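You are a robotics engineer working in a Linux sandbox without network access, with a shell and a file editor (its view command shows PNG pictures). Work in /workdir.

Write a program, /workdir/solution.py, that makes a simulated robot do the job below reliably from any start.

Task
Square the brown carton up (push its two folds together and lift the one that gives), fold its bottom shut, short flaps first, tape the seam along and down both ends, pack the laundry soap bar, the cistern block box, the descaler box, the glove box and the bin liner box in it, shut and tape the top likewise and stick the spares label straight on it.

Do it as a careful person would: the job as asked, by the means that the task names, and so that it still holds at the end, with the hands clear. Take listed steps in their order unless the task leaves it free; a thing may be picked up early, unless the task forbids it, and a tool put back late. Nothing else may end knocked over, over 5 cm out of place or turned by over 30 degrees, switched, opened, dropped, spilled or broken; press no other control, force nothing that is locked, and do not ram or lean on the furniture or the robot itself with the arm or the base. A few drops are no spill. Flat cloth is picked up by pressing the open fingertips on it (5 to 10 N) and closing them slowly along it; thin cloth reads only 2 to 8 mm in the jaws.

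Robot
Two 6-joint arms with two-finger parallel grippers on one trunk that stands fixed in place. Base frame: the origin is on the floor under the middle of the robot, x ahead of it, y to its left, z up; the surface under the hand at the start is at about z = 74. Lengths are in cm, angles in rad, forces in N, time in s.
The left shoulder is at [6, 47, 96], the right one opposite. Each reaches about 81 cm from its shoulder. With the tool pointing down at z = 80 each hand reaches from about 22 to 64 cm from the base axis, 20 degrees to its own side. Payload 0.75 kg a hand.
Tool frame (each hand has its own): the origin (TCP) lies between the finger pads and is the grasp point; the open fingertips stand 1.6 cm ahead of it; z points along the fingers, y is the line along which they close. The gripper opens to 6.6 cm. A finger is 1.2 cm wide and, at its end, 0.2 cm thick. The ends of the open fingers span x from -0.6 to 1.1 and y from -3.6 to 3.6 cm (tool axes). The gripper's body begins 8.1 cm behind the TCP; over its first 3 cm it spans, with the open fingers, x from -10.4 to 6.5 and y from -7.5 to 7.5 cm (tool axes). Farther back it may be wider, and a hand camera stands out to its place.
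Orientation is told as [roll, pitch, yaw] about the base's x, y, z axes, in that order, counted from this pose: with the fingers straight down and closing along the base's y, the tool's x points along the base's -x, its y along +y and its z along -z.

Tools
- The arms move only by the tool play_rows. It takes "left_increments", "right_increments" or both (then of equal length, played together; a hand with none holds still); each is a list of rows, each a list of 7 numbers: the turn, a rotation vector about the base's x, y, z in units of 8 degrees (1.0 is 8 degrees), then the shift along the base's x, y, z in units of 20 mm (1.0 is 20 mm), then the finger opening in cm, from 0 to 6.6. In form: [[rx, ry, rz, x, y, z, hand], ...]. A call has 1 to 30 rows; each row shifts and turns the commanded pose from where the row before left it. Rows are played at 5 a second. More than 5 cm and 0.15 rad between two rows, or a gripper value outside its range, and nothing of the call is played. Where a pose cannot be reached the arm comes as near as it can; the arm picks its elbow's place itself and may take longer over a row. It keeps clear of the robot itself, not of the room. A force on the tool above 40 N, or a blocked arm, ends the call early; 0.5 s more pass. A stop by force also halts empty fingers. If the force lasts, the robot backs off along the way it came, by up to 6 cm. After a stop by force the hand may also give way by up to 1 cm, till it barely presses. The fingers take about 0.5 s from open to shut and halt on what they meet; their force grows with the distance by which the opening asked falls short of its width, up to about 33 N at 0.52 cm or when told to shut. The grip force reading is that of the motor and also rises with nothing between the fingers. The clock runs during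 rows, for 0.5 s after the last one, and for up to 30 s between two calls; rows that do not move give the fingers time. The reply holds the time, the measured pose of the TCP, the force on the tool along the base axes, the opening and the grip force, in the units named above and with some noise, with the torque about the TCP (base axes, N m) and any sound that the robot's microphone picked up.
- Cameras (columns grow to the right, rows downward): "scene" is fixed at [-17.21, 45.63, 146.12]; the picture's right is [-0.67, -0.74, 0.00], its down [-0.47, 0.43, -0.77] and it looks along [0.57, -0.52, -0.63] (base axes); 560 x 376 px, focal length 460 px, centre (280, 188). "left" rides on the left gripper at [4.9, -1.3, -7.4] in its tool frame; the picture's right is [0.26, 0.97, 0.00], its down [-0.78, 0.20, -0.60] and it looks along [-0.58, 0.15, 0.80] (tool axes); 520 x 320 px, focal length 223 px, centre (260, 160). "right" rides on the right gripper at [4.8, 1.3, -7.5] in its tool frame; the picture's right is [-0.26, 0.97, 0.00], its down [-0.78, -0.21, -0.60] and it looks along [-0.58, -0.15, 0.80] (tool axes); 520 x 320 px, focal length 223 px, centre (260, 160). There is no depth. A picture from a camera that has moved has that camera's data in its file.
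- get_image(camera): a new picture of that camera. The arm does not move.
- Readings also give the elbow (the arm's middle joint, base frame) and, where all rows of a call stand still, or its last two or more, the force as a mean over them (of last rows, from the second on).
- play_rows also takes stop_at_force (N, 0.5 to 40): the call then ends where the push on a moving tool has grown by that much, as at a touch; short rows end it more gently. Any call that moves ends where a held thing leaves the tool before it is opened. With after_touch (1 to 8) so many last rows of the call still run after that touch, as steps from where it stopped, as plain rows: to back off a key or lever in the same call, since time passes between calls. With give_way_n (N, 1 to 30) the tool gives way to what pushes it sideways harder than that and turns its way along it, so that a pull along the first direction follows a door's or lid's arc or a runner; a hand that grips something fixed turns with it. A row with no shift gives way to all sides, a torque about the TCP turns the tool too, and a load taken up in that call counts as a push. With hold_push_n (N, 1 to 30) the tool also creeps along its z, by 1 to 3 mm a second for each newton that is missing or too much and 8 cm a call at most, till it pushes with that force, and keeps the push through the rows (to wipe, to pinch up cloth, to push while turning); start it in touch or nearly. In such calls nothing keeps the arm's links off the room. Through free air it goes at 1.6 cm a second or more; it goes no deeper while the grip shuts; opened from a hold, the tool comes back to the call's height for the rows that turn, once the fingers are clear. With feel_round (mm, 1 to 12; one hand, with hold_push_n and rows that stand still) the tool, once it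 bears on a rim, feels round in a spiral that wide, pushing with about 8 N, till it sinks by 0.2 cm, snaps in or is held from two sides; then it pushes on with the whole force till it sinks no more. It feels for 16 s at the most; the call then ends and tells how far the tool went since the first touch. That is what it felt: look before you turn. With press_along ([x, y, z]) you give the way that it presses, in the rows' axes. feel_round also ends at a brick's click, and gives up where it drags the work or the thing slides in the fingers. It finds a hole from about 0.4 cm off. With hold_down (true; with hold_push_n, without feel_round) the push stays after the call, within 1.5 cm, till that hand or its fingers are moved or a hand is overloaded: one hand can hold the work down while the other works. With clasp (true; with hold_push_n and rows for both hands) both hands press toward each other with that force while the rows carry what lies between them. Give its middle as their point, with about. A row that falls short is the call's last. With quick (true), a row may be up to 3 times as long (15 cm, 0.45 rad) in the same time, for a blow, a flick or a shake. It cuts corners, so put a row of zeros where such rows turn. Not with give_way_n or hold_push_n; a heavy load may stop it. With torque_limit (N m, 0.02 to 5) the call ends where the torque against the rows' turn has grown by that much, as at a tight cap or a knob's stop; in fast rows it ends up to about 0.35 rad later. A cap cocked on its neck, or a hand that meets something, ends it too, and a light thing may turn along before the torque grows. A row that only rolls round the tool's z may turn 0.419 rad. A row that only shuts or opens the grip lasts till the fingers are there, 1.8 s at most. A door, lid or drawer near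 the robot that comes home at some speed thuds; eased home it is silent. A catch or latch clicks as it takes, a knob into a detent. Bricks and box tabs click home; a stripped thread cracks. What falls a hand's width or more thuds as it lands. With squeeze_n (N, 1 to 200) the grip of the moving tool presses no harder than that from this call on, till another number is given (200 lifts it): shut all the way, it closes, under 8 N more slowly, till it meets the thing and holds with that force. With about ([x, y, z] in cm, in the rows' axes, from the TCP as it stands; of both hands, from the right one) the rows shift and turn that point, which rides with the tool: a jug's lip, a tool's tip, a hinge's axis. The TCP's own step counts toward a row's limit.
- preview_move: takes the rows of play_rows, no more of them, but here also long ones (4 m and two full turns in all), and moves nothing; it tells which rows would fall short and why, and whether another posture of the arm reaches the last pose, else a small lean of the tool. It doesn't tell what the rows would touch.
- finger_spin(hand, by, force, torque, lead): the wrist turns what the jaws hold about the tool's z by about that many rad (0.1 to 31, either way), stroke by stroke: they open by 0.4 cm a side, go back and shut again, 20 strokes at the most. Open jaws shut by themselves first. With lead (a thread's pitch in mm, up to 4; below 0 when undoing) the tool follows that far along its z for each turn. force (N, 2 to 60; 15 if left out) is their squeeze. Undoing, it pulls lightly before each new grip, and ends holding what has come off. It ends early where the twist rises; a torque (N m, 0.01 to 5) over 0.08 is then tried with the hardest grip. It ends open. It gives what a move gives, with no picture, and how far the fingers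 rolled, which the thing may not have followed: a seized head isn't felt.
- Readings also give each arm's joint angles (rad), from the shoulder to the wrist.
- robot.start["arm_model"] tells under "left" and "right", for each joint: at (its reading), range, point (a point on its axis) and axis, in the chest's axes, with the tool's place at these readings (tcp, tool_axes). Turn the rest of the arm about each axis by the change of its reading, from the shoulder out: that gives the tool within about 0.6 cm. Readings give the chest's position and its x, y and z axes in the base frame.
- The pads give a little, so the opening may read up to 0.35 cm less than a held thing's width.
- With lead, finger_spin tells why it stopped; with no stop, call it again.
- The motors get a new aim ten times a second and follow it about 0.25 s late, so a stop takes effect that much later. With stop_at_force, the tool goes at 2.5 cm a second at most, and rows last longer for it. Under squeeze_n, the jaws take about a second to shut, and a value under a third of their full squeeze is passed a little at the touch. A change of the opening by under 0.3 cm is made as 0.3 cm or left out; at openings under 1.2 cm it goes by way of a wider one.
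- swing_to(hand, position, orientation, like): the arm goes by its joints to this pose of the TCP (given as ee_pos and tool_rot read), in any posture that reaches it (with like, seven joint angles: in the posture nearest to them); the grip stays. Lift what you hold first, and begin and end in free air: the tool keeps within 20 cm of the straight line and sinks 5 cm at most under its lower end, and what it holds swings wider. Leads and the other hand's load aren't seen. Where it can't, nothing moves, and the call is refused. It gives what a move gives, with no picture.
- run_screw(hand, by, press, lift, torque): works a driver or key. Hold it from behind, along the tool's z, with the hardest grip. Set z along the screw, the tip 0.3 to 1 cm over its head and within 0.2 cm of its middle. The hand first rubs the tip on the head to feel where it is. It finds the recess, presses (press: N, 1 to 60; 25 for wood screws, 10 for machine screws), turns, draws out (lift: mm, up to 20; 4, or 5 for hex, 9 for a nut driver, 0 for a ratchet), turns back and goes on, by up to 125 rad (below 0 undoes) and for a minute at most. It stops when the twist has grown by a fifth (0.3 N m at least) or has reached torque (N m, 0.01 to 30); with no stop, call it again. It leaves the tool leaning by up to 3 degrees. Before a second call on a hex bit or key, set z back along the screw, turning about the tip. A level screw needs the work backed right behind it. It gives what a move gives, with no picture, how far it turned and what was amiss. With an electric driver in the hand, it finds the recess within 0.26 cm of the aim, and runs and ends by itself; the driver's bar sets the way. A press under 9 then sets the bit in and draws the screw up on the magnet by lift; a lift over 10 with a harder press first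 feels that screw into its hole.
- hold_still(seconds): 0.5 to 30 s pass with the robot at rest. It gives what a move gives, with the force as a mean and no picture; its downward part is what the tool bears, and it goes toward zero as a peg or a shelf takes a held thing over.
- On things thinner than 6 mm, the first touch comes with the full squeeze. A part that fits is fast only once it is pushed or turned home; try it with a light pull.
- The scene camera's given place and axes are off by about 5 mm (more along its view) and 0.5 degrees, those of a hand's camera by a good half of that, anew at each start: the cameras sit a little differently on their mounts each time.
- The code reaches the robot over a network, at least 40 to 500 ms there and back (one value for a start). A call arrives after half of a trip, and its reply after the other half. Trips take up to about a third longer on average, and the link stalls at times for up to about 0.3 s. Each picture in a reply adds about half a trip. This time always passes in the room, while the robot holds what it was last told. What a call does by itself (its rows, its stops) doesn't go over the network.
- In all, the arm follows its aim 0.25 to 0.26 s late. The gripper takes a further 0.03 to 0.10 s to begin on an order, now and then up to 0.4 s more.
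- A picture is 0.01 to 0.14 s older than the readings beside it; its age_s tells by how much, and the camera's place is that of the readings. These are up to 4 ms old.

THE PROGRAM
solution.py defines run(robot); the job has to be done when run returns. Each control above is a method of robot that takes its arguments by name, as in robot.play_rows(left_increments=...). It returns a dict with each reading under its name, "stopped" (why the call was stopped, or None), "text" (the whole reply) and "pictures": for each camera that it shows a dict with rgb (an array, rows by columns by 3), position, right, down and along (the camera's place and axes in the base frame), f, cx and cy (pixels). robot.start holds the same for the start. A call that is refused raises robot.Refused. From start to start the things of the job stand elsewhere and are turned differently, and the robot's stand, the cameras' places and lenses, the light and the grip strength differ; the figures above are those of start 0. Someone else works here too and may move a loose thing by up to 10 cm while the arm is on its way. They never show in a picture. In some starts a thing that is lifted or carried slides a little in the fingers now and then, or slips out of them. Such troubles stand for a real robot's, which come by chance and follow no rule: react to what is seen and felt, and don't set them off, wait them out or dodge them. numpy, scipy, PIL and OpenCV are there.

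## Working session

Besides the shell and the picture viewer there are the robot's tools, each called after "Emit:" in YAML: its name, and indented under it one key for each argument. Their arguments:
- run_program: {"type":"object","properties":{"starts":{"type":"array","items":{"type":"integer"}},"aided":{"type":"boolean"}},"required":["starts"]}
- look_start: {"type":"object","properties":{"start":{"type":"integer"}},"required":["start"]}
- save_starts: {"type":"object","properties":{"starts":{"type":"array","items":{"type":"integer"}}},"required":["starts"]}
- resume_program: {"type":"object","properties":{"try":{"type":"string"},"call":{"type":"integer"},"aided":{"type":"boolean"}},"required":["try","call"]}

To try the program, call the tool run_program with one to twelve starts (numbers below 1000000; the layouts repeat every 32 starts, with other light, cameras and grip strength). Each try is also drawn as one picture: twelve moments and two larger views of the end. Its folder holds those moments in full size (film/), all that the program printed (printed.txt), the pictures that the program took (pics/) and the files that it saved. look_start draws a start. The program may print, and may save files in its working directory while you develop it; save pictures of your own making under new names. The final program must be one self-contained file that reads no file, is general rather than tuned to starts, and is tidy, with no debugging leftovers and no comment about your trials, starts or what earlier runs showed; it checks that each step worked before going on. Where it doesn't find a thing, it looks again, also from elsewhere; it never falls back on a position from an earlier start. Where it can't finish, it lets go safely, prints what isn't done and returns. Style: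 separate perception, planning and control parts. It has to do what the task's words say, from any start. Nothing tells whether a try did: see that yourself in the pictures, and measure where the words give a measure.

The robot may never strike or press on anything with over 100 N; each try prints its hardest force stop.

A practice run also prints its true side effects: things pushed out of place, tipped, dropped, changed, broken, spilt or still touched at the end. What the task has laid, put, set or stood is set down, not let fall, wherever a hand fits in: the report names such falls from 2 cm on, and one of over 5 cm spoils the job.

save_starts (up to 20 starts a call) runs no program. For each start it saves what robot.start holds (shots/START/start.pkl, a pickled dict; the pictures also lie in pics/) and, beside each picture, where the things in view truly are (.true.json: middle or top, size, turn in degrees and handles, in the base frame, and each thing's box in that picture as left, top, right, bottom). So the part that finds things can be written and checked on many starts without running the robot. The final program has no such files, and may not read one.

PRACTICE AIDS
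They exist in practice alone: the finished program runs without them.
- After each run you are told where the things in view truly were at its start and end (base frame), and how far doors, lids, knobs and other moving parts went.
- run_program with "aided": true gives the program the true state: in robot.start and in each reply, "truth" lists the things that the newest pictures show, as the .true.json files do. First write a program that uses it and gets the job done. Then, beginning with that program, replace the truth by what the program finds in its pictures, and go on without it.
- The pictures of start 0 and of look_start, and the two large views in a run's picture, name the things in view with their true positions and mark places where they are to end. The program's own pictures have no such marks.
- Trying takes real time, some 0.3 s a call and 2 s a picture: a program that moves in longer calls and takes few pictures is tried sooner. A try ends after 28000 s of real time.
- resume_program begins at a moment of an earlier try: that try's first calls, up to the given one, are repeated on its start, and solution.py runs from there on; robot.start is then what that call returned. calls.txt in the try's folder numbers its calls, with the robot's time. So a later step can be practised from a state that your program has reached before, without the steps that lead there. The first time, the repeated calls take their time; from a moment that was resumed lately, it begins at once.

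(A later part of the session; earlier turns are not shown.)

View /workdir/v/a.png

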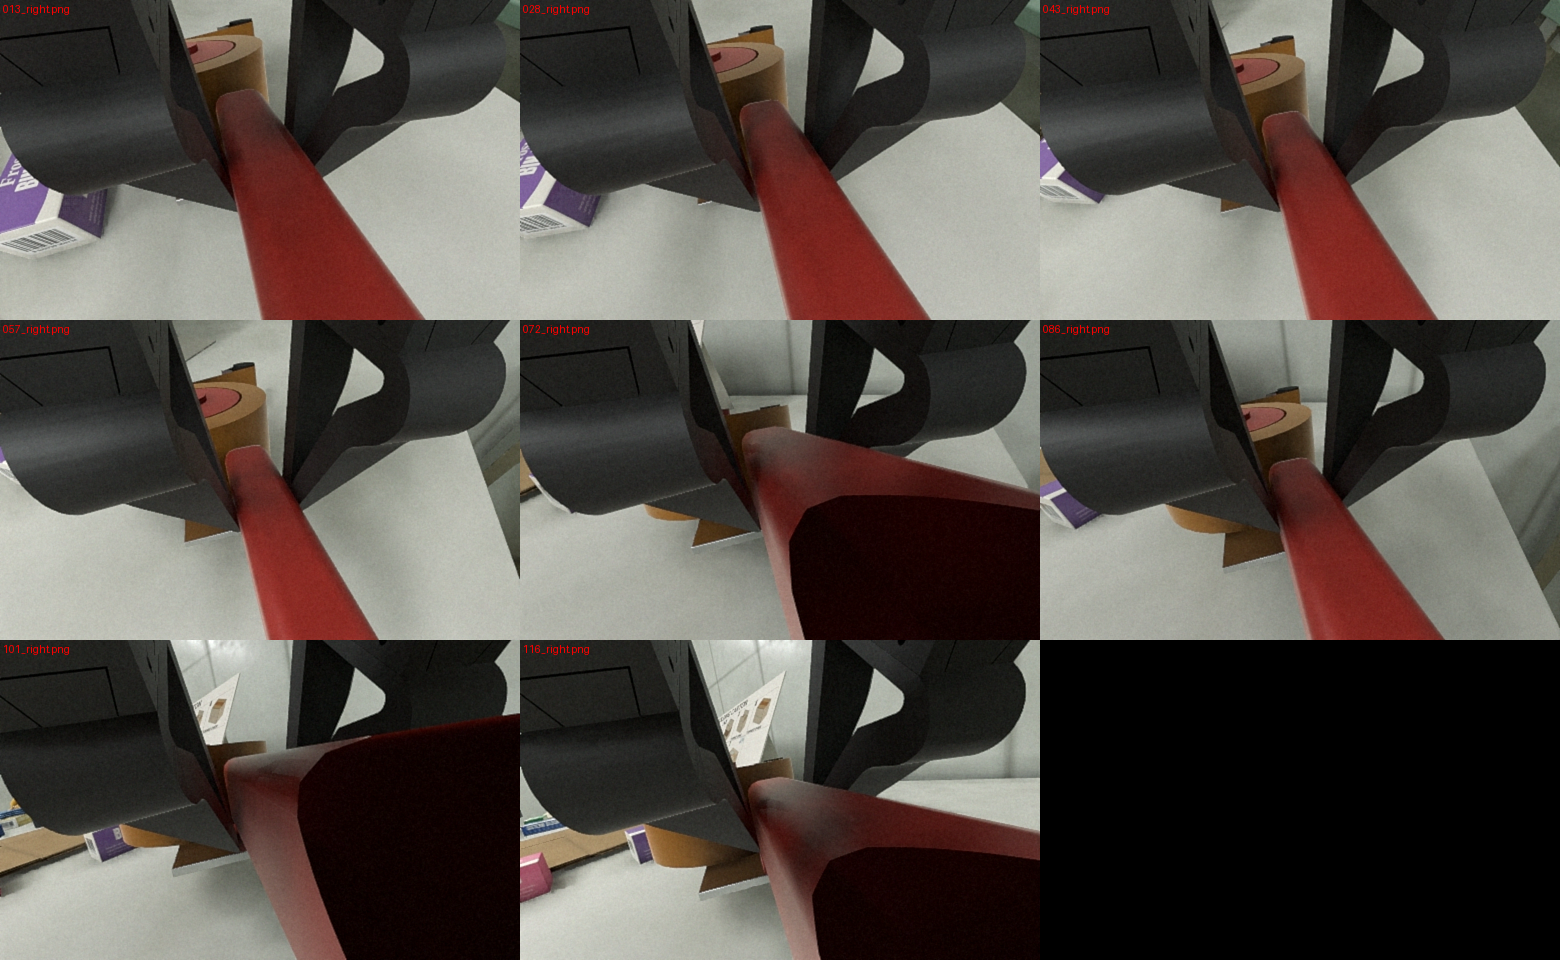

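```bash
cd /workdir && ls . src dev && wc -l src/* && cat src/a_geometry.py src/c_travel.py
```

```text
.:
dev
pics
runs
shots
solution.py
src
start0
v

dev:
armfit.py
b
camerr.py
clear.py
dry
ed.py
l
mont.py
rect.py
v

src:
a_geometry.py
c_travel.py
d_plan.py
dev.py
devend.py
e_control.py
exp.py
lib0.py
x0.py
  223 src/a_geometry.py
   86 src/c_travel.py
   37 src/d_plan.py
   51 src/dev.py
    6 src/devend.py
  137 src/e_control.py
    7 src/exp.py
  221 src/lib0.py
   48 src/x0.py
  816 total
"""Erect a flat carton, tape its bottom, pack it, tape its top and label it.

Parts, in order: geometry, arm model, perception, planning, control, the job.
Lengths are in cm, angles in degrees unless they are joint angles.
"""
from collections import namedtuple

import cv2
import numpy as np
from scipy import ndimage, optimize
from scipy.sparse import csgraph
from scipy.spatial.distance import cdist
from scipy.spatial.transform import Rotation

# ======================================================================
# Geometry
# ======================================================================

X, Y, Z = np.eye(3)
DOWN = np.diag([-1.0, 1.0, -1.0])
HANDS = ("left", "right")
SIDE = {"left": Y, "right": -Y}
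OTHER = {"left": "right", "right": "left"}
OPEN = 6.6
TIP = 1.6

Pose = namedtuple("Pose", "p R grip push", defaults=[np.zeros(3)])


class Failure(Exception):
    """A step of the job could not be done."""


def vec(*values):
    return np.array(values, float)


def unit(v):
    return np.asarray(v, float) / np.linalg.norm(v)


def sind(a):
    return np.sin(np.radians(a))


def cosd(a):
    return np.cos(np.radians(a))


def heading(v):
    return np.degrees(np.arctan2(v[1], v[0]))


def wrap(angle, period=360.0):
    return (angle + period / 2) % period - period / 2


def from_rotvec(w):
    return cv2.Rodrigues(np.asarray(w, float))[0]


def to_rotvec(R):
    return Rotation.from_matrix(R).as_rotvec()


def rot(axis, angle):
    return from_rotvec(unit(axis) * np.radians(angle))


def tool_axes(z, x):
    """Tool orientation with the fingers along z and the camera's side toward x."""
    z = unit(z)
    x = unit(x - z * (x @ z))
    return np.column_stack([x, np.cross(z, x), z])


def shifted(pose, by, grip=None):
    return Pose(pose.p + by, pose.R, pose.grip if grip is None else grip)


def line(a, b, step=1.5, turn=0.08):
    """Poses from a (left out) to b."""
    w = to_rotvec(b.R @ a.R.T)
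    n = int(np.ceil(max(np.linalg.norm(b.p - a.p) / step, np.linalg.norm(w) / turn,
                        np.linalg.norm(b.push - a.push) / 4, 1e-6)))
    return [Pose(a.p + (b.p - a.p) * t, from_rotvec(w * t) @ a.R, b.grip, a.push + (b.push - a.push) * t)
            for t in np.arange(1, n + 1) / n]


def sweep(pose_at, keys, step=1.0, turn=0.08):
    """Poses of pose_at(*key) as its arguments run evenly through the keys."""
    path = [pose_at(*keys[0])]
    for a, b in zip(keys, keys[1:]):
        a, b = vec(*a), vec(*b)
        middle, end = pose_at(*(a + b) / 2), pose_at(*b)
        n = len(line(path[-1], middle, step, turn)) + len(line(middle, end, step, turn))
        path += [pose_at(*(a + (b - a) * t)) for t in np.arange(1, n + 1) / n]
    return path


class Frame:
    """A place and three axes."""

    def __init__(self, p, R):
        self.p, self.R = np.asarray(p, float), np.asarray(R, float)

    @property
    def yaw(self):
        return heading(self.R[:, 0])

    def out(self, points):
        return np.asarray(points, float) @ self.R.T + self.p

    def into(self, points):
        return (np.asarray(points, float) - self.p) @ self.R

    def pose(self, local):
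        return Pose(self.out(local.p), self.R @ local.R, local.grip, self.R @ local.push)


class Block(Frame):
    """A box, given by its middle, axes and size."""

    def __init__(self, p, R, size):
        super().__init__(p, R)
        self.size = np.asarray(size, float)

    def distance(self, points):
        d = np.abs(self.into(points)) - self.size / 2
        return np.linalg.norm(np.maximum(d, 0), axis=-1) + np.minimum(d.max(axis=-1), 0)

    def surface(self, spacing=2.5):
        ticks = [np.linspace(-1, 1, int(np.ceil(s / spacing)) + 1) for s in self.size]
        grid = np.stack(np.meshgrid(*ticks), -1).reshape(-1, 3)
        return self.out(grid[np.abs(grid).max(1) == 1] * self.size / 2)


def span(low, high):
    """The upright block between two corners."""
    low, high = vec(*low), vec(*high)
    return Block((low + high) / 2, np.eye(3), high - low)


# ======================================================================
# Arm model
# ======================================================================

UPPER_ARM, FOREARM, HAND_LENGTH, ELBOW_OFFSET = 30.58, 30.0, 20.0, 0.196
REACH = 59.8
JOINT_LOW = vec(-3.0, -1.75, 0.1, -2.98, -1.77, -2.98)
JOINT_HIGH = vec(3.0, 1.18, 3.0, 2.98, 2.14, 2.98)
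FRICTION_LAG = np.radians([0.17, 0.56, 0.45, 0.2, 0.22, 0.18])
GRAVITY_SAG = np.radians([0.0, 0.92, 0.8, 1.0, 1.05, 0.0]) / 50
STIFFNESS = 100 * vec(43, 265, 227, 78, 37, 10.4)
FLANGE = np.array([[0.0, 0, 1], [0, 1, 0], [-1, 0, 0]])

GRIPPER_BODY = np.vstack([span(low, high).surface() for low, high in (
    ((-2.5, -7.5, -9.9), (2.5, 7.5, -7.4)),
    ((4.5, -2.5, -8.8), (6.5, 2.5, -6.6)),
    ((-11.5, -2.3, -14.2), (-6.5, 2.3, -10.1)),
    ((-3.5, -3.5, -22.4), (3.5, 3.5, -9.9)))])
FINGER = np.array([(s * w, y, TIP - d) for s in (-1, 1) for d, w, t in (
    (0, 0.5, 0.2), (1.5, 1.0, 0.9), (3, 1.5, 1.6), (5, 2.1, 2.5), (7, 2.5, 2.5)) for y in (0, t)])


def gripper_points(grip):
    finger = FINGER + Y * grip / 2
    return np.vstack([finger, finger * (1, -1, 1), GRIPPER_BODY])


def shoulder(hand):
    return vec(6, 0, 96) + 47 * SIDE[hand]


def forward(hand, q):
    """TCP, tool axes, and each joint's point and axis."""
    sign = -SIDE[hand][1]
    waist = from_rotvec(Z * sign * q[0])
    fore = waist @ from_rotvec(Y * (q[1] + q[2] - np.pi / 2))
    rolled = fore @ from_rotvec(X * sign * q[3])
    R = rolled @ from_rotvec(Y * q[4]) @ from_rotvec(X * sign * q[5]) @ FLANGE
    base = shoulder(hand)
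    elbow = base + waist @ from_rotvec(Y * (q[1] + ELBOW_OFFSET)) @ Z * UPPER_ARM
    wrist = elbow + fore[:, 0] * FOREARM
    points = np.array([base, base, elbow, wrist, wrist, wrist])
    axes = np.array([sign * Z, waist[:, 1], waist[:, 1], sign * fore[:, 0], rolled[:, 1], sign * R[:, 2]])
    return wrist + HAND_LENGTH * R[:, 2], R, points, axes


def postures(hand, pose):
    """All joint angles that reach the pose."""
    sign = -SIDE[hand][1]
    w = pose.p - HAND_LENGTH * pose.R[:, 2] - shoulder(hand)
    dist = np.linalg.norm(w)
    if not 12 < dist < REACH:
        return []
    waist, rise = np.arctan2(w[1], w[0]), np.arcsin(w[2] / dist)
    at_shoulder = np.arccos((UPPER_ARM ** 2 + dist ** 2 - FOREARM ** 2) / (2 * UPPER_ARM * dist))
    pitch = np.arccos((FOREARM ** 2 + dist ** 2 - UPPER_ARM ** 2) / (2 * FOREARM * dist)) - rise
    lift = np.pi / 2 - rise - at_shoulder - ELBOW_OFFSET
    W = (from_rotvec(Z * waist) @ from_rotvec(Y * pitch)).T @ pose.R @ FLANGE.T
    found = [vec(sign * waist, lift, pitch + np.pi / 2 - lift,
                 sign * np.arctan2(f * W[1, 0], -f * W[2, 0]),
                 f * np.arccos(np.clip(W[0, 0], -1, 1)),
                 sign * np.arctan2(f * W[0, 1], f * W[0, 2])) for f in (1, -1)]
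    return [q for q in found if (q > JOINT_LOW).all() and (q < JOINT_HIGH).all()]


def track(hand, path, q):
    """Joint angles along a path that begins near q; None if the arm cannot follow it."""
    joints = []
    for pose in path:
        near = [n for n in postures(hand, pose) if np.abs(n - q).max() < 0.7]
        if not near:
            return None
        q = near[0]
        joints.append(q)
    return joints


def entries(hand, path):
    """The postures at the path's first pose from which all of it can be followed."""
    return [q for q in postures(hand, path[0]) if track(hand, path, q)]


# ======================================================================
# Planning: free moves
# ======================================================================

PLATFORM = span((-30, -65, 60), (17.7, 65, 83))


def body_balls(hand, q, grip, load=None):
    """Centres and radii of balls that cover an arm, its gripper and its load."""
    p, R, points, _ = forward(hand, q)
    local = gripper_points(grip) if load is None else np.vstack([gripper_points(grip), load])
    links = np.vstack([np.linspace(points[0], points[2], 7)[4:], np.linspace(points[2], points[3], 8)[1:]])
    return np.vstack([local @ R.T + p, links]), np.r_[np.zeros(len(local)), np.full(len(links), 4.5)]


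class Room:
    """What one arm has to keep clear of."""

    def __init__(self, hand, table, blocks, other_arm, grip, load):
        self.hand, self.table, self.grip, self.load = hand, table, grip, load
        self.blocks = [PLATFORM, Block(shoulder(hand) - 6 * Z, np.eye(3), (16, 16, 20)), *blocks]
        self.other_arm = other_arm

    def clearance(self, q):
        centres, radii = body_balls(self.hand, q, self.grip, self.load)
        gaps = [centres[:, 2] - self.table] + [b.distance(centres) for b in self.blocks]
        if self.other_arm is not None:
            gaps.append((cdist(centres, self.other_arm[0]) - self.other_arm[1]).min(1) - 2.0)
        return (np.min(gaps, axis=0) - radii).min()

    def is_free(self, a, b, margin):
        """Whether the straight way in joint space keeps the margin, or what its ends have of it."""
        n = int(np.abs((b - a) * (60, 60, 45, 25, 25, 20)).sum() / 4) + 2
        first, last = (min(margin, self.clearance(q) - 0.3) for q in (a, b))
        order = sorted(range(1, n), key=lambda k: (k % 4, abs(k - n / 2)))
        return all(self.clearance(a + (b - a) * k / n) >= min(margin, first + 0.2 * (k - 1), last + 0.2 * (n - 1 - k))
                   for k in order)

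    def route(self, start, goal, margin=2.5):
        """Joint-space waypoints from start to goal, or None."""
        if self.is_free(start, goal, margin):
            return [start, goal]
        stops = []
        for q in (start, goal):
            p, R = forward(self.hand, q)[:2]
            inward = unit((shoulder(self.hand) - p) * (1, 1, 0))
            for by in (6 * Z, -7 * R[:, 2], 10 * Z + 6 * inward, 18 * Z + 12 * inward, 8 * Z + 15 * SIDE[self.hand]):
                stops += postures(self.hand, Pose(p + by, R, 0))
        rng = np.random.default_rng(0)
        for spread in np.linspace(0.15, 0.7, 60):
            q = start + (goal - start) * rng.uniform() + rng.normal(0, spread, 6) - vec(0, 0.3, 0, 0, 0, 0)
            stops.append(np.clip(q, JOINT_LOW + 0.25, JOINT_HIGH - 0.1))
        nodes = [start, goal] + [q for q in stops if abs(q[4]) > 0.3 and self.clearance(q) > margin + 0.5]
        cost = cdist(*[np.array(nodes) * (2, 2, 1.5, 0.7, 1, 0.5)] * 2) + 0.3
        checked = {(0, 1)}
        cost[0, 1] = np.inf
        for _ in range(300):
            before = csgraph.dijkstra(cost, indices=0, return_predecessors=True)[1]
            if before[1] < 0:
                return None
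            chain = [1]
            while chain[0] != 0:
                chain.insert(0, before[chain[0]])
            for a, b in zip(chain, chain[1:]):
                if (a, b) not in checked and not self.is_free(nodes[a], nodes[b], margin):
                    cost[a, b] = np.inf
                    break
                checked.add((a, b))
            else:
                return [nodes[k] for k in chain]
        return None


def joint_steps(hand, a, b):
    """An eased run of joint angles from a (left out) to b, each step fit for a row."""
    n = 2
    while True:
        run = [a + (b - a) * (1 - np.cos(np.pi * k / n)) / 2 for k in range(n + 1)]
        poses = [forward(hand, q)[:2] for q in run]
        if np.abs(np.diff(run, axis=0)).max() < 0.2 and all(
                np.linalg.norm(u[0] - v[0]) < 3.2 and np.trace(u[1] @ v[1].T) > 1 + 2 * np.cos(0.12)
                for u, v in zip(poses, poses[1:])):
            return run[1:]
        n += 1 + n // 6
```

```bash
cd /workdir && cat src/d_plan.py src/e_control.py src/dev.py src/devend.py src/exp.py; cat dev/b dev/l dev/v dev/dry
```

```text
# ======================================================================
# Planning: the hands' paths at the carton
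# ======================================================================

HALF_LENGTH, HALF_WIDTH, WALL, FLAP = 12.2, 8.7, 10.6, 8.3


def short_flap_pose(hinge, outward, toward_arm, radius, angle, lean, grip, tilt=14, past=2.0):
    """The outer fingertip on a short flap at some angle, with the hand leaning inward."""
    def along(a):
        return Z * cosd(a) - outward * sind(a)
    z = -(along(lean) * cosd(tilt) + toward_arm * sind(tilt))
    tip = hinge + radius * along(angle) - past * toward_arm
    return Pose(tip - TIP * z - along(lean - 90) * grip / 2, tool_axes(z, toward_arm), grip)


def wedge_pose(height, grip=OPEN, across=5.3, tilt=4):
    """Carton frame: the right hand's open fingers in the gap between the short flaps."""
    z = -Y * sind(tilt) - Z * cosd(tilt)
    return Pose(vec(0, -across, height) - TIP * z, tool_axes(z, Y), grip)


def press_pose(hand, along, inward, height, slope, sole, down=0.0, push=0.0):
    """Carton frame: an open hand from its side, by the point `sole` cm behind its lower fingertip."""
    side = SIDE[hand]
    z = -side * cosd(slope) - Z * sind(slope)
    up = Z * cosd(slope) - side * sind(slope)
    touch = X * along + side * (HALF_WIDTH - inward) + Z * height
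    return Pose(touch + (sole - TIP) * z + (OPEN / 2 + 0.2 + 0.47 * sole) * up, tool_axes(z, X), OPEN,
                -down * Z - push * side)


def long_flap_pose(hand, along, radius, angle, slope, sole, down=0.0, push=0.0):
    return press_pose(hand, along, radius * sind(angle), 0.35 + radius * cosd(angle) + 0.2 * sind(angle),
                      slope, sole, down, push)


# ======================================================================
# Control
# ======================================================================

class Arm:
    """One arm: where it is meant to be, where it is read to be, and what it was told.

    The joints trail their aim by their friction and sag under their weight, so the
    aim is put ahead of the wanted pose by as much.
    """

    def __init__(self, hand, reading):
        self.hand = hand
        self.load, self.contact = None, np.zeros(3)
        self.slack, self.push = np.zeros(6), np.zeros(3)
        self.read(reading)
        self.grip = self.opening if reading[hand + "_grip_force"] < 3 else 0.0
        self.q = self.q_read
        self.aim = self.aim_for(self.q)

    def read(self, reading):
        self.opening = reading[self.hand + "_opening"]
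        R = Rotation.from_euler("xyz", reading[self.hand + "_tool_rot"]).as_matrix() @ DOWN
        self.at = Frame(reading[self.hand + "_ee_pos"], R)
        self.q_read = np.delete(reading[self.hand + "_joint angles"], 2)

    @property
    def want(self):
        return Pose(*forward(self.hand, self.q)[:2], self.grip, self.push)

    @property
    def give(self):
        """How far something holds the tool off its wanted place."""
        return self.at.p - self.want.p

    def aim_for(self, q):
        p, R, points, axes = forward(self.hand, q)
        sag = GRAVITY_SAG * np.cross(axes, p - points)[:, 2]
        bend = np.cross(axes, p + R @ self.contact - points) @ self.push / STIFFNESS
        ahead = FRICTION_LAG * self.slack + sag + bend
        return Frame(*forward(self.hand, q + ahead)[:2])

    def row_to(self, q, grip, push=np.zeros(3)):
        self.push = push
        self.slack = np.clip(self.slack + (q - self.q) / np.radians(0.1), -1, 1)
        aim = self.aim_for(q)
        turn, shift = to_rotvec(aim.R @ self.aim.R.T), aim.p - self.aim.p
        part = 1 / max(1, np.linalg.norm(turn) / 0.148, np.linalg.norm(shift) / 4.9)
        self.aim = Frame(self.aim.p + part * shift, from_rotvec(part * turn) @ self.aim.R)
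        self.q, self.grip = q, float(np.clip(grip, 0, OPEN))
        return [*(np.degrees(part * turn) / 8).tolist(), *(part * shift / 2).tolist(), self.grip]

    def learn_offset(self):
        """In free air, what is left of the error is an error in the recorded aim."""
        twist = to_rotvec(self.at.R @ self.want.R.T)
        gain = 1.0 if np.linalg.norm(self.give) > 0.4 else 0.6
        self.aim = Frame(self.aim.p + gain * self.give, from_rotvec(gain * twist) @ self.aim.R)

    def restart(self):
        """Take the place where the arm has stopped as the wanted one."""
        self.q, self.aim = self.q_read, self.at


class Body:
    """Both arms, moved along paths of poses."""

    def __init__(self, robot, world):
        self.robot, self.world = robot, world
        self.arm = {hand: Arm(hand, robot.start) for hand in HANDS}
        self.reply = robot.start

    def take(self, reply):
        self.reply = reply
        for arm in self.arm.values():
            arm.read(reply)

    def play(self, runs, free=False, **options):
        """Play runs of (joint angles, grip) by hand; True if all of it was played."""
        length = max(len(run) for run in runs.values())
        calls = int(np.ceil(length / 30))
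        for part in np.array_split(np.arange(length), calls):
            rows = {hand + "_increments": [self.arm[hand].row_to(*run[min(k, len(run) - 1)]) for k in part]
                    for hand, run in runs.items()}
            self.take(self.robot.play_rows(**rows, **options))
            if self.reply["stopped"] or "out of reach" in self.reply["text"]:
                for hand in runs:
                    self.arm[hand].restart()
                return False
        if free:
            for hand in runs:
                self.arm[hand].learn_offset()
        return True

    def follow(self, paths, **options):
        """Follow a path of poses with each named hand, at the same time."""
        runs = {}
        for hand, path in paths.items():
            path = line(self.arm[hand].want, path[0]) + path[1:]
            joints = track(hand, path, self.arm[hand].q)
            if joints is None:
                raise Failure(f"the {hand} arm cannot follow its path")
            runs[hand] = [(q, pose.grip, pose.push) for q, pose in zip(joints, path)]
        return self.play(runs, **options)

    def move(self, hand, pose, step=1.5, **options):
        return self.follow({hand: line(self.arm[hand].want, pose, step)}, **options)

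    def nudge(self, hand, by, step=1.5, **options):
        return self.move(hand, shifted(self.arm[hand].want, by), step, **options)

    def grip(self, hand, opening, **options):
        self.play({hand: [(self.arm[hand].q, opening, self.arm[hand].push)] * 3}, **options)
        return self.arm[hand].opening

    def room(self, hand, grip=OPEN, ignore=(), alone=False):
        other = self.arm[OTHER[hand]]
        balls = None if alone else body_balls(other.hand, other.q, other.grip, other.load)
        return Room(hand, self.world.table, self.world.obstacles(ignore), balls, grip, self.arm[hand].load)

    def travel(self, hand, path, ignore=()):
        """Go through free air to the beginning of a path, in a posture fit for all of it."""
        arm, grip = self.arm[hand], path[0].grip
        room = self.room(hand, grip, ignore)
        for _ in range(3):
            goals = sorted(entries(hand, path), key=lambda q: np.abs(q - arm.q).sum() + 3 * (q[4] * arm.q[4] < 0))
            route = next(filter(None, (room.route(arm.q, goal) for goal in goals)), None)
            if route is None:
                raise Failure(f"the {hand} arm finds no way to where it has to go")
            run = [(q, grip) for a, b in zip(route, route[1:]) for q in joint_steps(hand, a, b)]
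            if self.play({hand: run}) and np.linalg.norm(arm.give) < 3:
                arm.learn_offset()
                if np.abs(arm.q_read - arm.q).max() < 0.5:
                    return
            arm.restart()
        raise Failure(f"the {hand} arm is held up on its way")

# ---- dev ----
import builtins, pickle, time, sys
np.set_printoptions(precision=2,suppress=True,linewidth=200)
_L=open('log.txt','w')
def print(*a): builtins.print(*[round(float(x),2) if isinstance(x,(float,np.floating)) else x for x in a],file=_L,flush=True)
_S=open('replies.pkl','wb')
class Spy:
    def __init__(s,r): s.r=r; s.start=r.start; s.Refused=r.Refused; s.T={}; s.n=0; s.note(r.start)
    def note(s,o):
        s.new={t['name']:t for t in o.get('truth') or []}; s.T.update(s.new)
        pickle.dump({k:v for k,v in o.items() if k!='pictures'},_S); _S.flush()
    def __getattr__(s,k):
        def f(**kw):
            o=getattr(s.r,k)(**kw); s.note(o); s.n+=1
            if k!='get_image':
                e=[l[:260] for l in o['text'].split('\n') if l and not l.startswith(('left_','right_','chest','clock','left joints','right joints','stops so'))]
                if e: print('  !',s.n,e)
            return o
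        return f
def cs(r,tag=''):
    T=r.new; c=T.get('brown carton',{})
    print(f'  C{r.n}',tag,c.get('centre'),c.get('yaw'),c.get('tilt'),' '.join(''.join(w[0] for w in n.split()[2:4])+f"={t['now']:.0f}" for n,t in sorted(T.items(),key=lambda a:a[0].split()[3:]+a[0].split()) if 'now' in t and abs(t['now'])>2.5 and 'right wall' not in n))
def st(b,tag=''):
    cs(b.robot,f"{tag} "+' '.join(f"{h[0]}{b.arm[h].give.round(1)}" for h in HANDS))
def pic(r,*cams):
    for c in cams or ('scene',): o=r.get_image(camera=c)
    return o['pictures'][c]
def stand(r):
    T=r.T; w=lambda n: T.get('brown carton'+n)
    th=[90+(r.new['brown carton'+k]['now']-90)*s for k,s in((' left wall',1),(' right wall',1),(' back wall',-1)) if 'brown carton'+k in r.new][0]
    t=w(''); sg=1 if t['centre'][2]>84 else -1; e2=rot(Z,t['yaw']+sg*th)@X
    return Frame(vec(*t['centre'][:2],t['centre'][2]+5.1)+8.7*e2,rot(Z,wrap(t['yaw'],180))),sg*(th-90)
class TW:
    table=74
    def __init__(s,r): s.r=r; s.carton=None
    def obstacles(s,ignore=()):
        o=[Block(t['centre'],rot(Z,t['yaw']),t['size']) for n,t in s.r.T.items() if 'tilt' in t and 'carton' not in n and n not in ignore]
        if s.carton is not None and 'carton' not in ignore: o.append(s.carton)
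        return o
def begin(robot):
    r=Spy(robot); w=TW(r); b=Body(r,w); pic(r); return r,w,b
def gun_true(r,b):
    """gun frame (origin roller) in the tool frame, from truth"""
    g=r.new['red tape gun']; T=b.arm['right'].at; h=T.into(g['handles'][0]); d=T.into(g['centre'])-h
    Rg=rot(Y,np.degrees(np.arctan2(d[2],-d[0])))@DOWN; print('  G',h,d,np.degrees(np.arctan2(d[2],-d[0])),b.arm['right'].opening)
    return Frame(h+Rg@vec(23.45,-3.3,0),Rg)
def gun_pose(G,x,z,lean,fx=0,fz=0,y=0):
    u=-Z*cosd(lean)+X*sind(lean); v=X*cosd(lean)+Z*sind(lean); R=np.column_stack([u,v,np.cross(u,v)])@G.R.T
    return Pose(vec(x,y,z)-R@G.p,R,0,vec(fx,0,fz))
GUNPTS=np.vstack([span((-13.3,-1.6,-1.1),(0,1.6,1.1)).surface(),span((0,-4.5,-3),(17.4,8,3)).surface()])-(16.2,-3.3,0)

_run=run
def run(robot):
    import traceback
    try: _run(robot)
    except Exception as e: print('EXC',repr(e),[(f.name,f.lineno) for f in traceback.extract_tb(e.__traceback__)[1:]])
def run(robot):
    r,w,b=begin(robot); R,L='right','left'; a=b.arm[R]
    b.travel(R,[Pose(vec(36,-55,92),DOWN,6.6)]); pic(r,R)
    for u,z,tilt in[(-3,74.4,0),(-3,75.0,0),(-3,75.7,0),(-3,76.4,0),(-1.2,74.5,20),(-1.2,75.7,20),(-1,74.6,40),(-1,75.7,40),(-1,75.7,55)]:
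        g=r.T['red tape gun']; G=Frame(vec(*g['handles'][0][:2],0),rot(Z,g['yaw'])); T=rot(Y,-tilt)@DOWN; p=G.pose(Pose(vec(7.25+u,0,z)-TIP*T[:,2],T,4.2))
        b.travel(R,[shifted(p,7*Z-2*X)]); b.move(R,shifted(p,-1*X)); b.move(R,p); o=b.grip(R,0); print(u,z,tilt,o,a.give,b.reply['right_grip_force']); pic(r,R); gun_true(r,b); b.nudge(R,6*Z,step=.7); r.hold_still(seconds=3); pic(r,R); gun_true(r,b)
        b.move(R,p,step=.7); b.grip(R,4.5); b.nudge(R,8*Z-2*X); pic(r,R)
#!/bin/bash
cd /workdir; [ "$1" = k ] || cat > src/exp.py; cat src/[a-f]_*.py src/dev.py src/exp.py src/devend.py > solution.py
#!/bin/bash
d=$(ls -d /workdir/runs/* | sort -V | tail -1); echo $d $(tail -1 $d/calls.txt); cut -c1-${1:-200} $d/log.txt
#!/usr/bin/env python3
"""v [cols] [scale] [slice] : montage of the pictures of the newest run (hand pictures turned upright)"""
import sys,glob,os,json
sys.path.insert(0,'/workdir/dev')
from mont import mont
from PIL import Image
run=os.environ.get('RUN')
run=sorted(glob.glob(f'/workdir/runs/{run}*'))[-1] if run else max(glob.glob('/workdir/runs/*'),key=lambda d:int(os.path.basename(d).split('_')[0]))
f=sorted([x for x in glob.glob(run+'/pics/*.png') if '/000_' not in x],key=lambda x:int(os.path.basename(x).split('_')[0]))
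cols=int(sys.argv[1]) if len(sys.argv)>1 else 3; sc=float(sys.argv[2]) if len(sys.argv)>2 else 1
if len(sys.argv)>3:
    a=sys.argv[3]
    if ':' in a: f=eval('f['+a+']')
    elif a.isalpha(): f=[x for x in f if a in os.path.basename(x)]
    elif '-' in a: lo,hi=map(int,a.split('-')); f=[x for x in f if lo<=int(os.path.basename(x).split('_')[0])<=hi]
    else: f=[x for x in f if int(os.path.basename(x).split('_')[0]) in eval('['+a+']')]
ims=[]
for x in f:
    i=Image.open(x).convert('RGB')
    j=x[:-4]+'.json'
    if os.path.exists(j) and json.load(open(j))['down'][2]>0: i=i.rotate(180)
    ims.append(i)
print(run,len(f))
mont(ims,'/workdir/v/a.png',cols,sc,[os.path.basename(x) for x in f])
#!/usr/bin/env python3
"""dry RUN K : run solution.py on an ideal robot from the K-th reply of that run (-1 = last), truth frozen"""
import sys,os,glob,pickle,runpy,numpy as np
from scipy.spatial.transform import Rotation as Ro
f=open(sorted(glob.glob(f'/workdir/runs/{sys.argv[1]}*'))[-1]+'/replies.pkl','rb'); Rs=[]
try:
    while 1: Rs.append(pickle.load(f))
except EOFError: pass
k=int(sys.argv[2]); Rs=Rs[:k+1] if k>=0 else Rs; o={}; T={}
for x in Rs: o.update(x); T.update({t['name']:t for t in x.get('truth') or []})
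o['truth']=list(T.values()); o['text']=''; o['stopped']=None
os.makedirs('/tmp/dry',exist_ok=True); os.chdir('/tmp/dry'); S=runpy.run_path('/workdir/solution.py')
class R:
    start=dict(o); Refused=RuntimeError
    def play_rows(s,**kw):
        for h in('left','right'):
            for r in kw.get(h+'_increments',[]):
                r=np.array(r); M=Ro.from_rotvec(np.radians(r[:3]*8))*Ro.from_euler('xyz',o[h+'_tool_rot']); o[h+'_tool_rot']=M.as_euler('xyz'); o[h+'_ee_pos']=o[h+'_ee_pos']+2*r[3:6]; o[h+'_opening']=r[6]
                Q=S['postures'](h,S['Pose'](o[h+'_ee_pos'],M.as_matrix()@S['DOWN'],0)); q=np.delete(o[h+'_joint angles'],2)
                if Q: o[h+'_joint angles']=np.insert(min(Q,key=lambda n:abs(n-q).sum()),2,0)
        return dict(o)
    def get_image(s,camera): return dict(truth=o['truth'],pictures={camera:None})
    def hold_still(s,**k): return dict(o)
S['run'](R()); print(open('log.txt').read()[-int(sys.argv[3]) if len(sys.argv)>3 else -600:])
```

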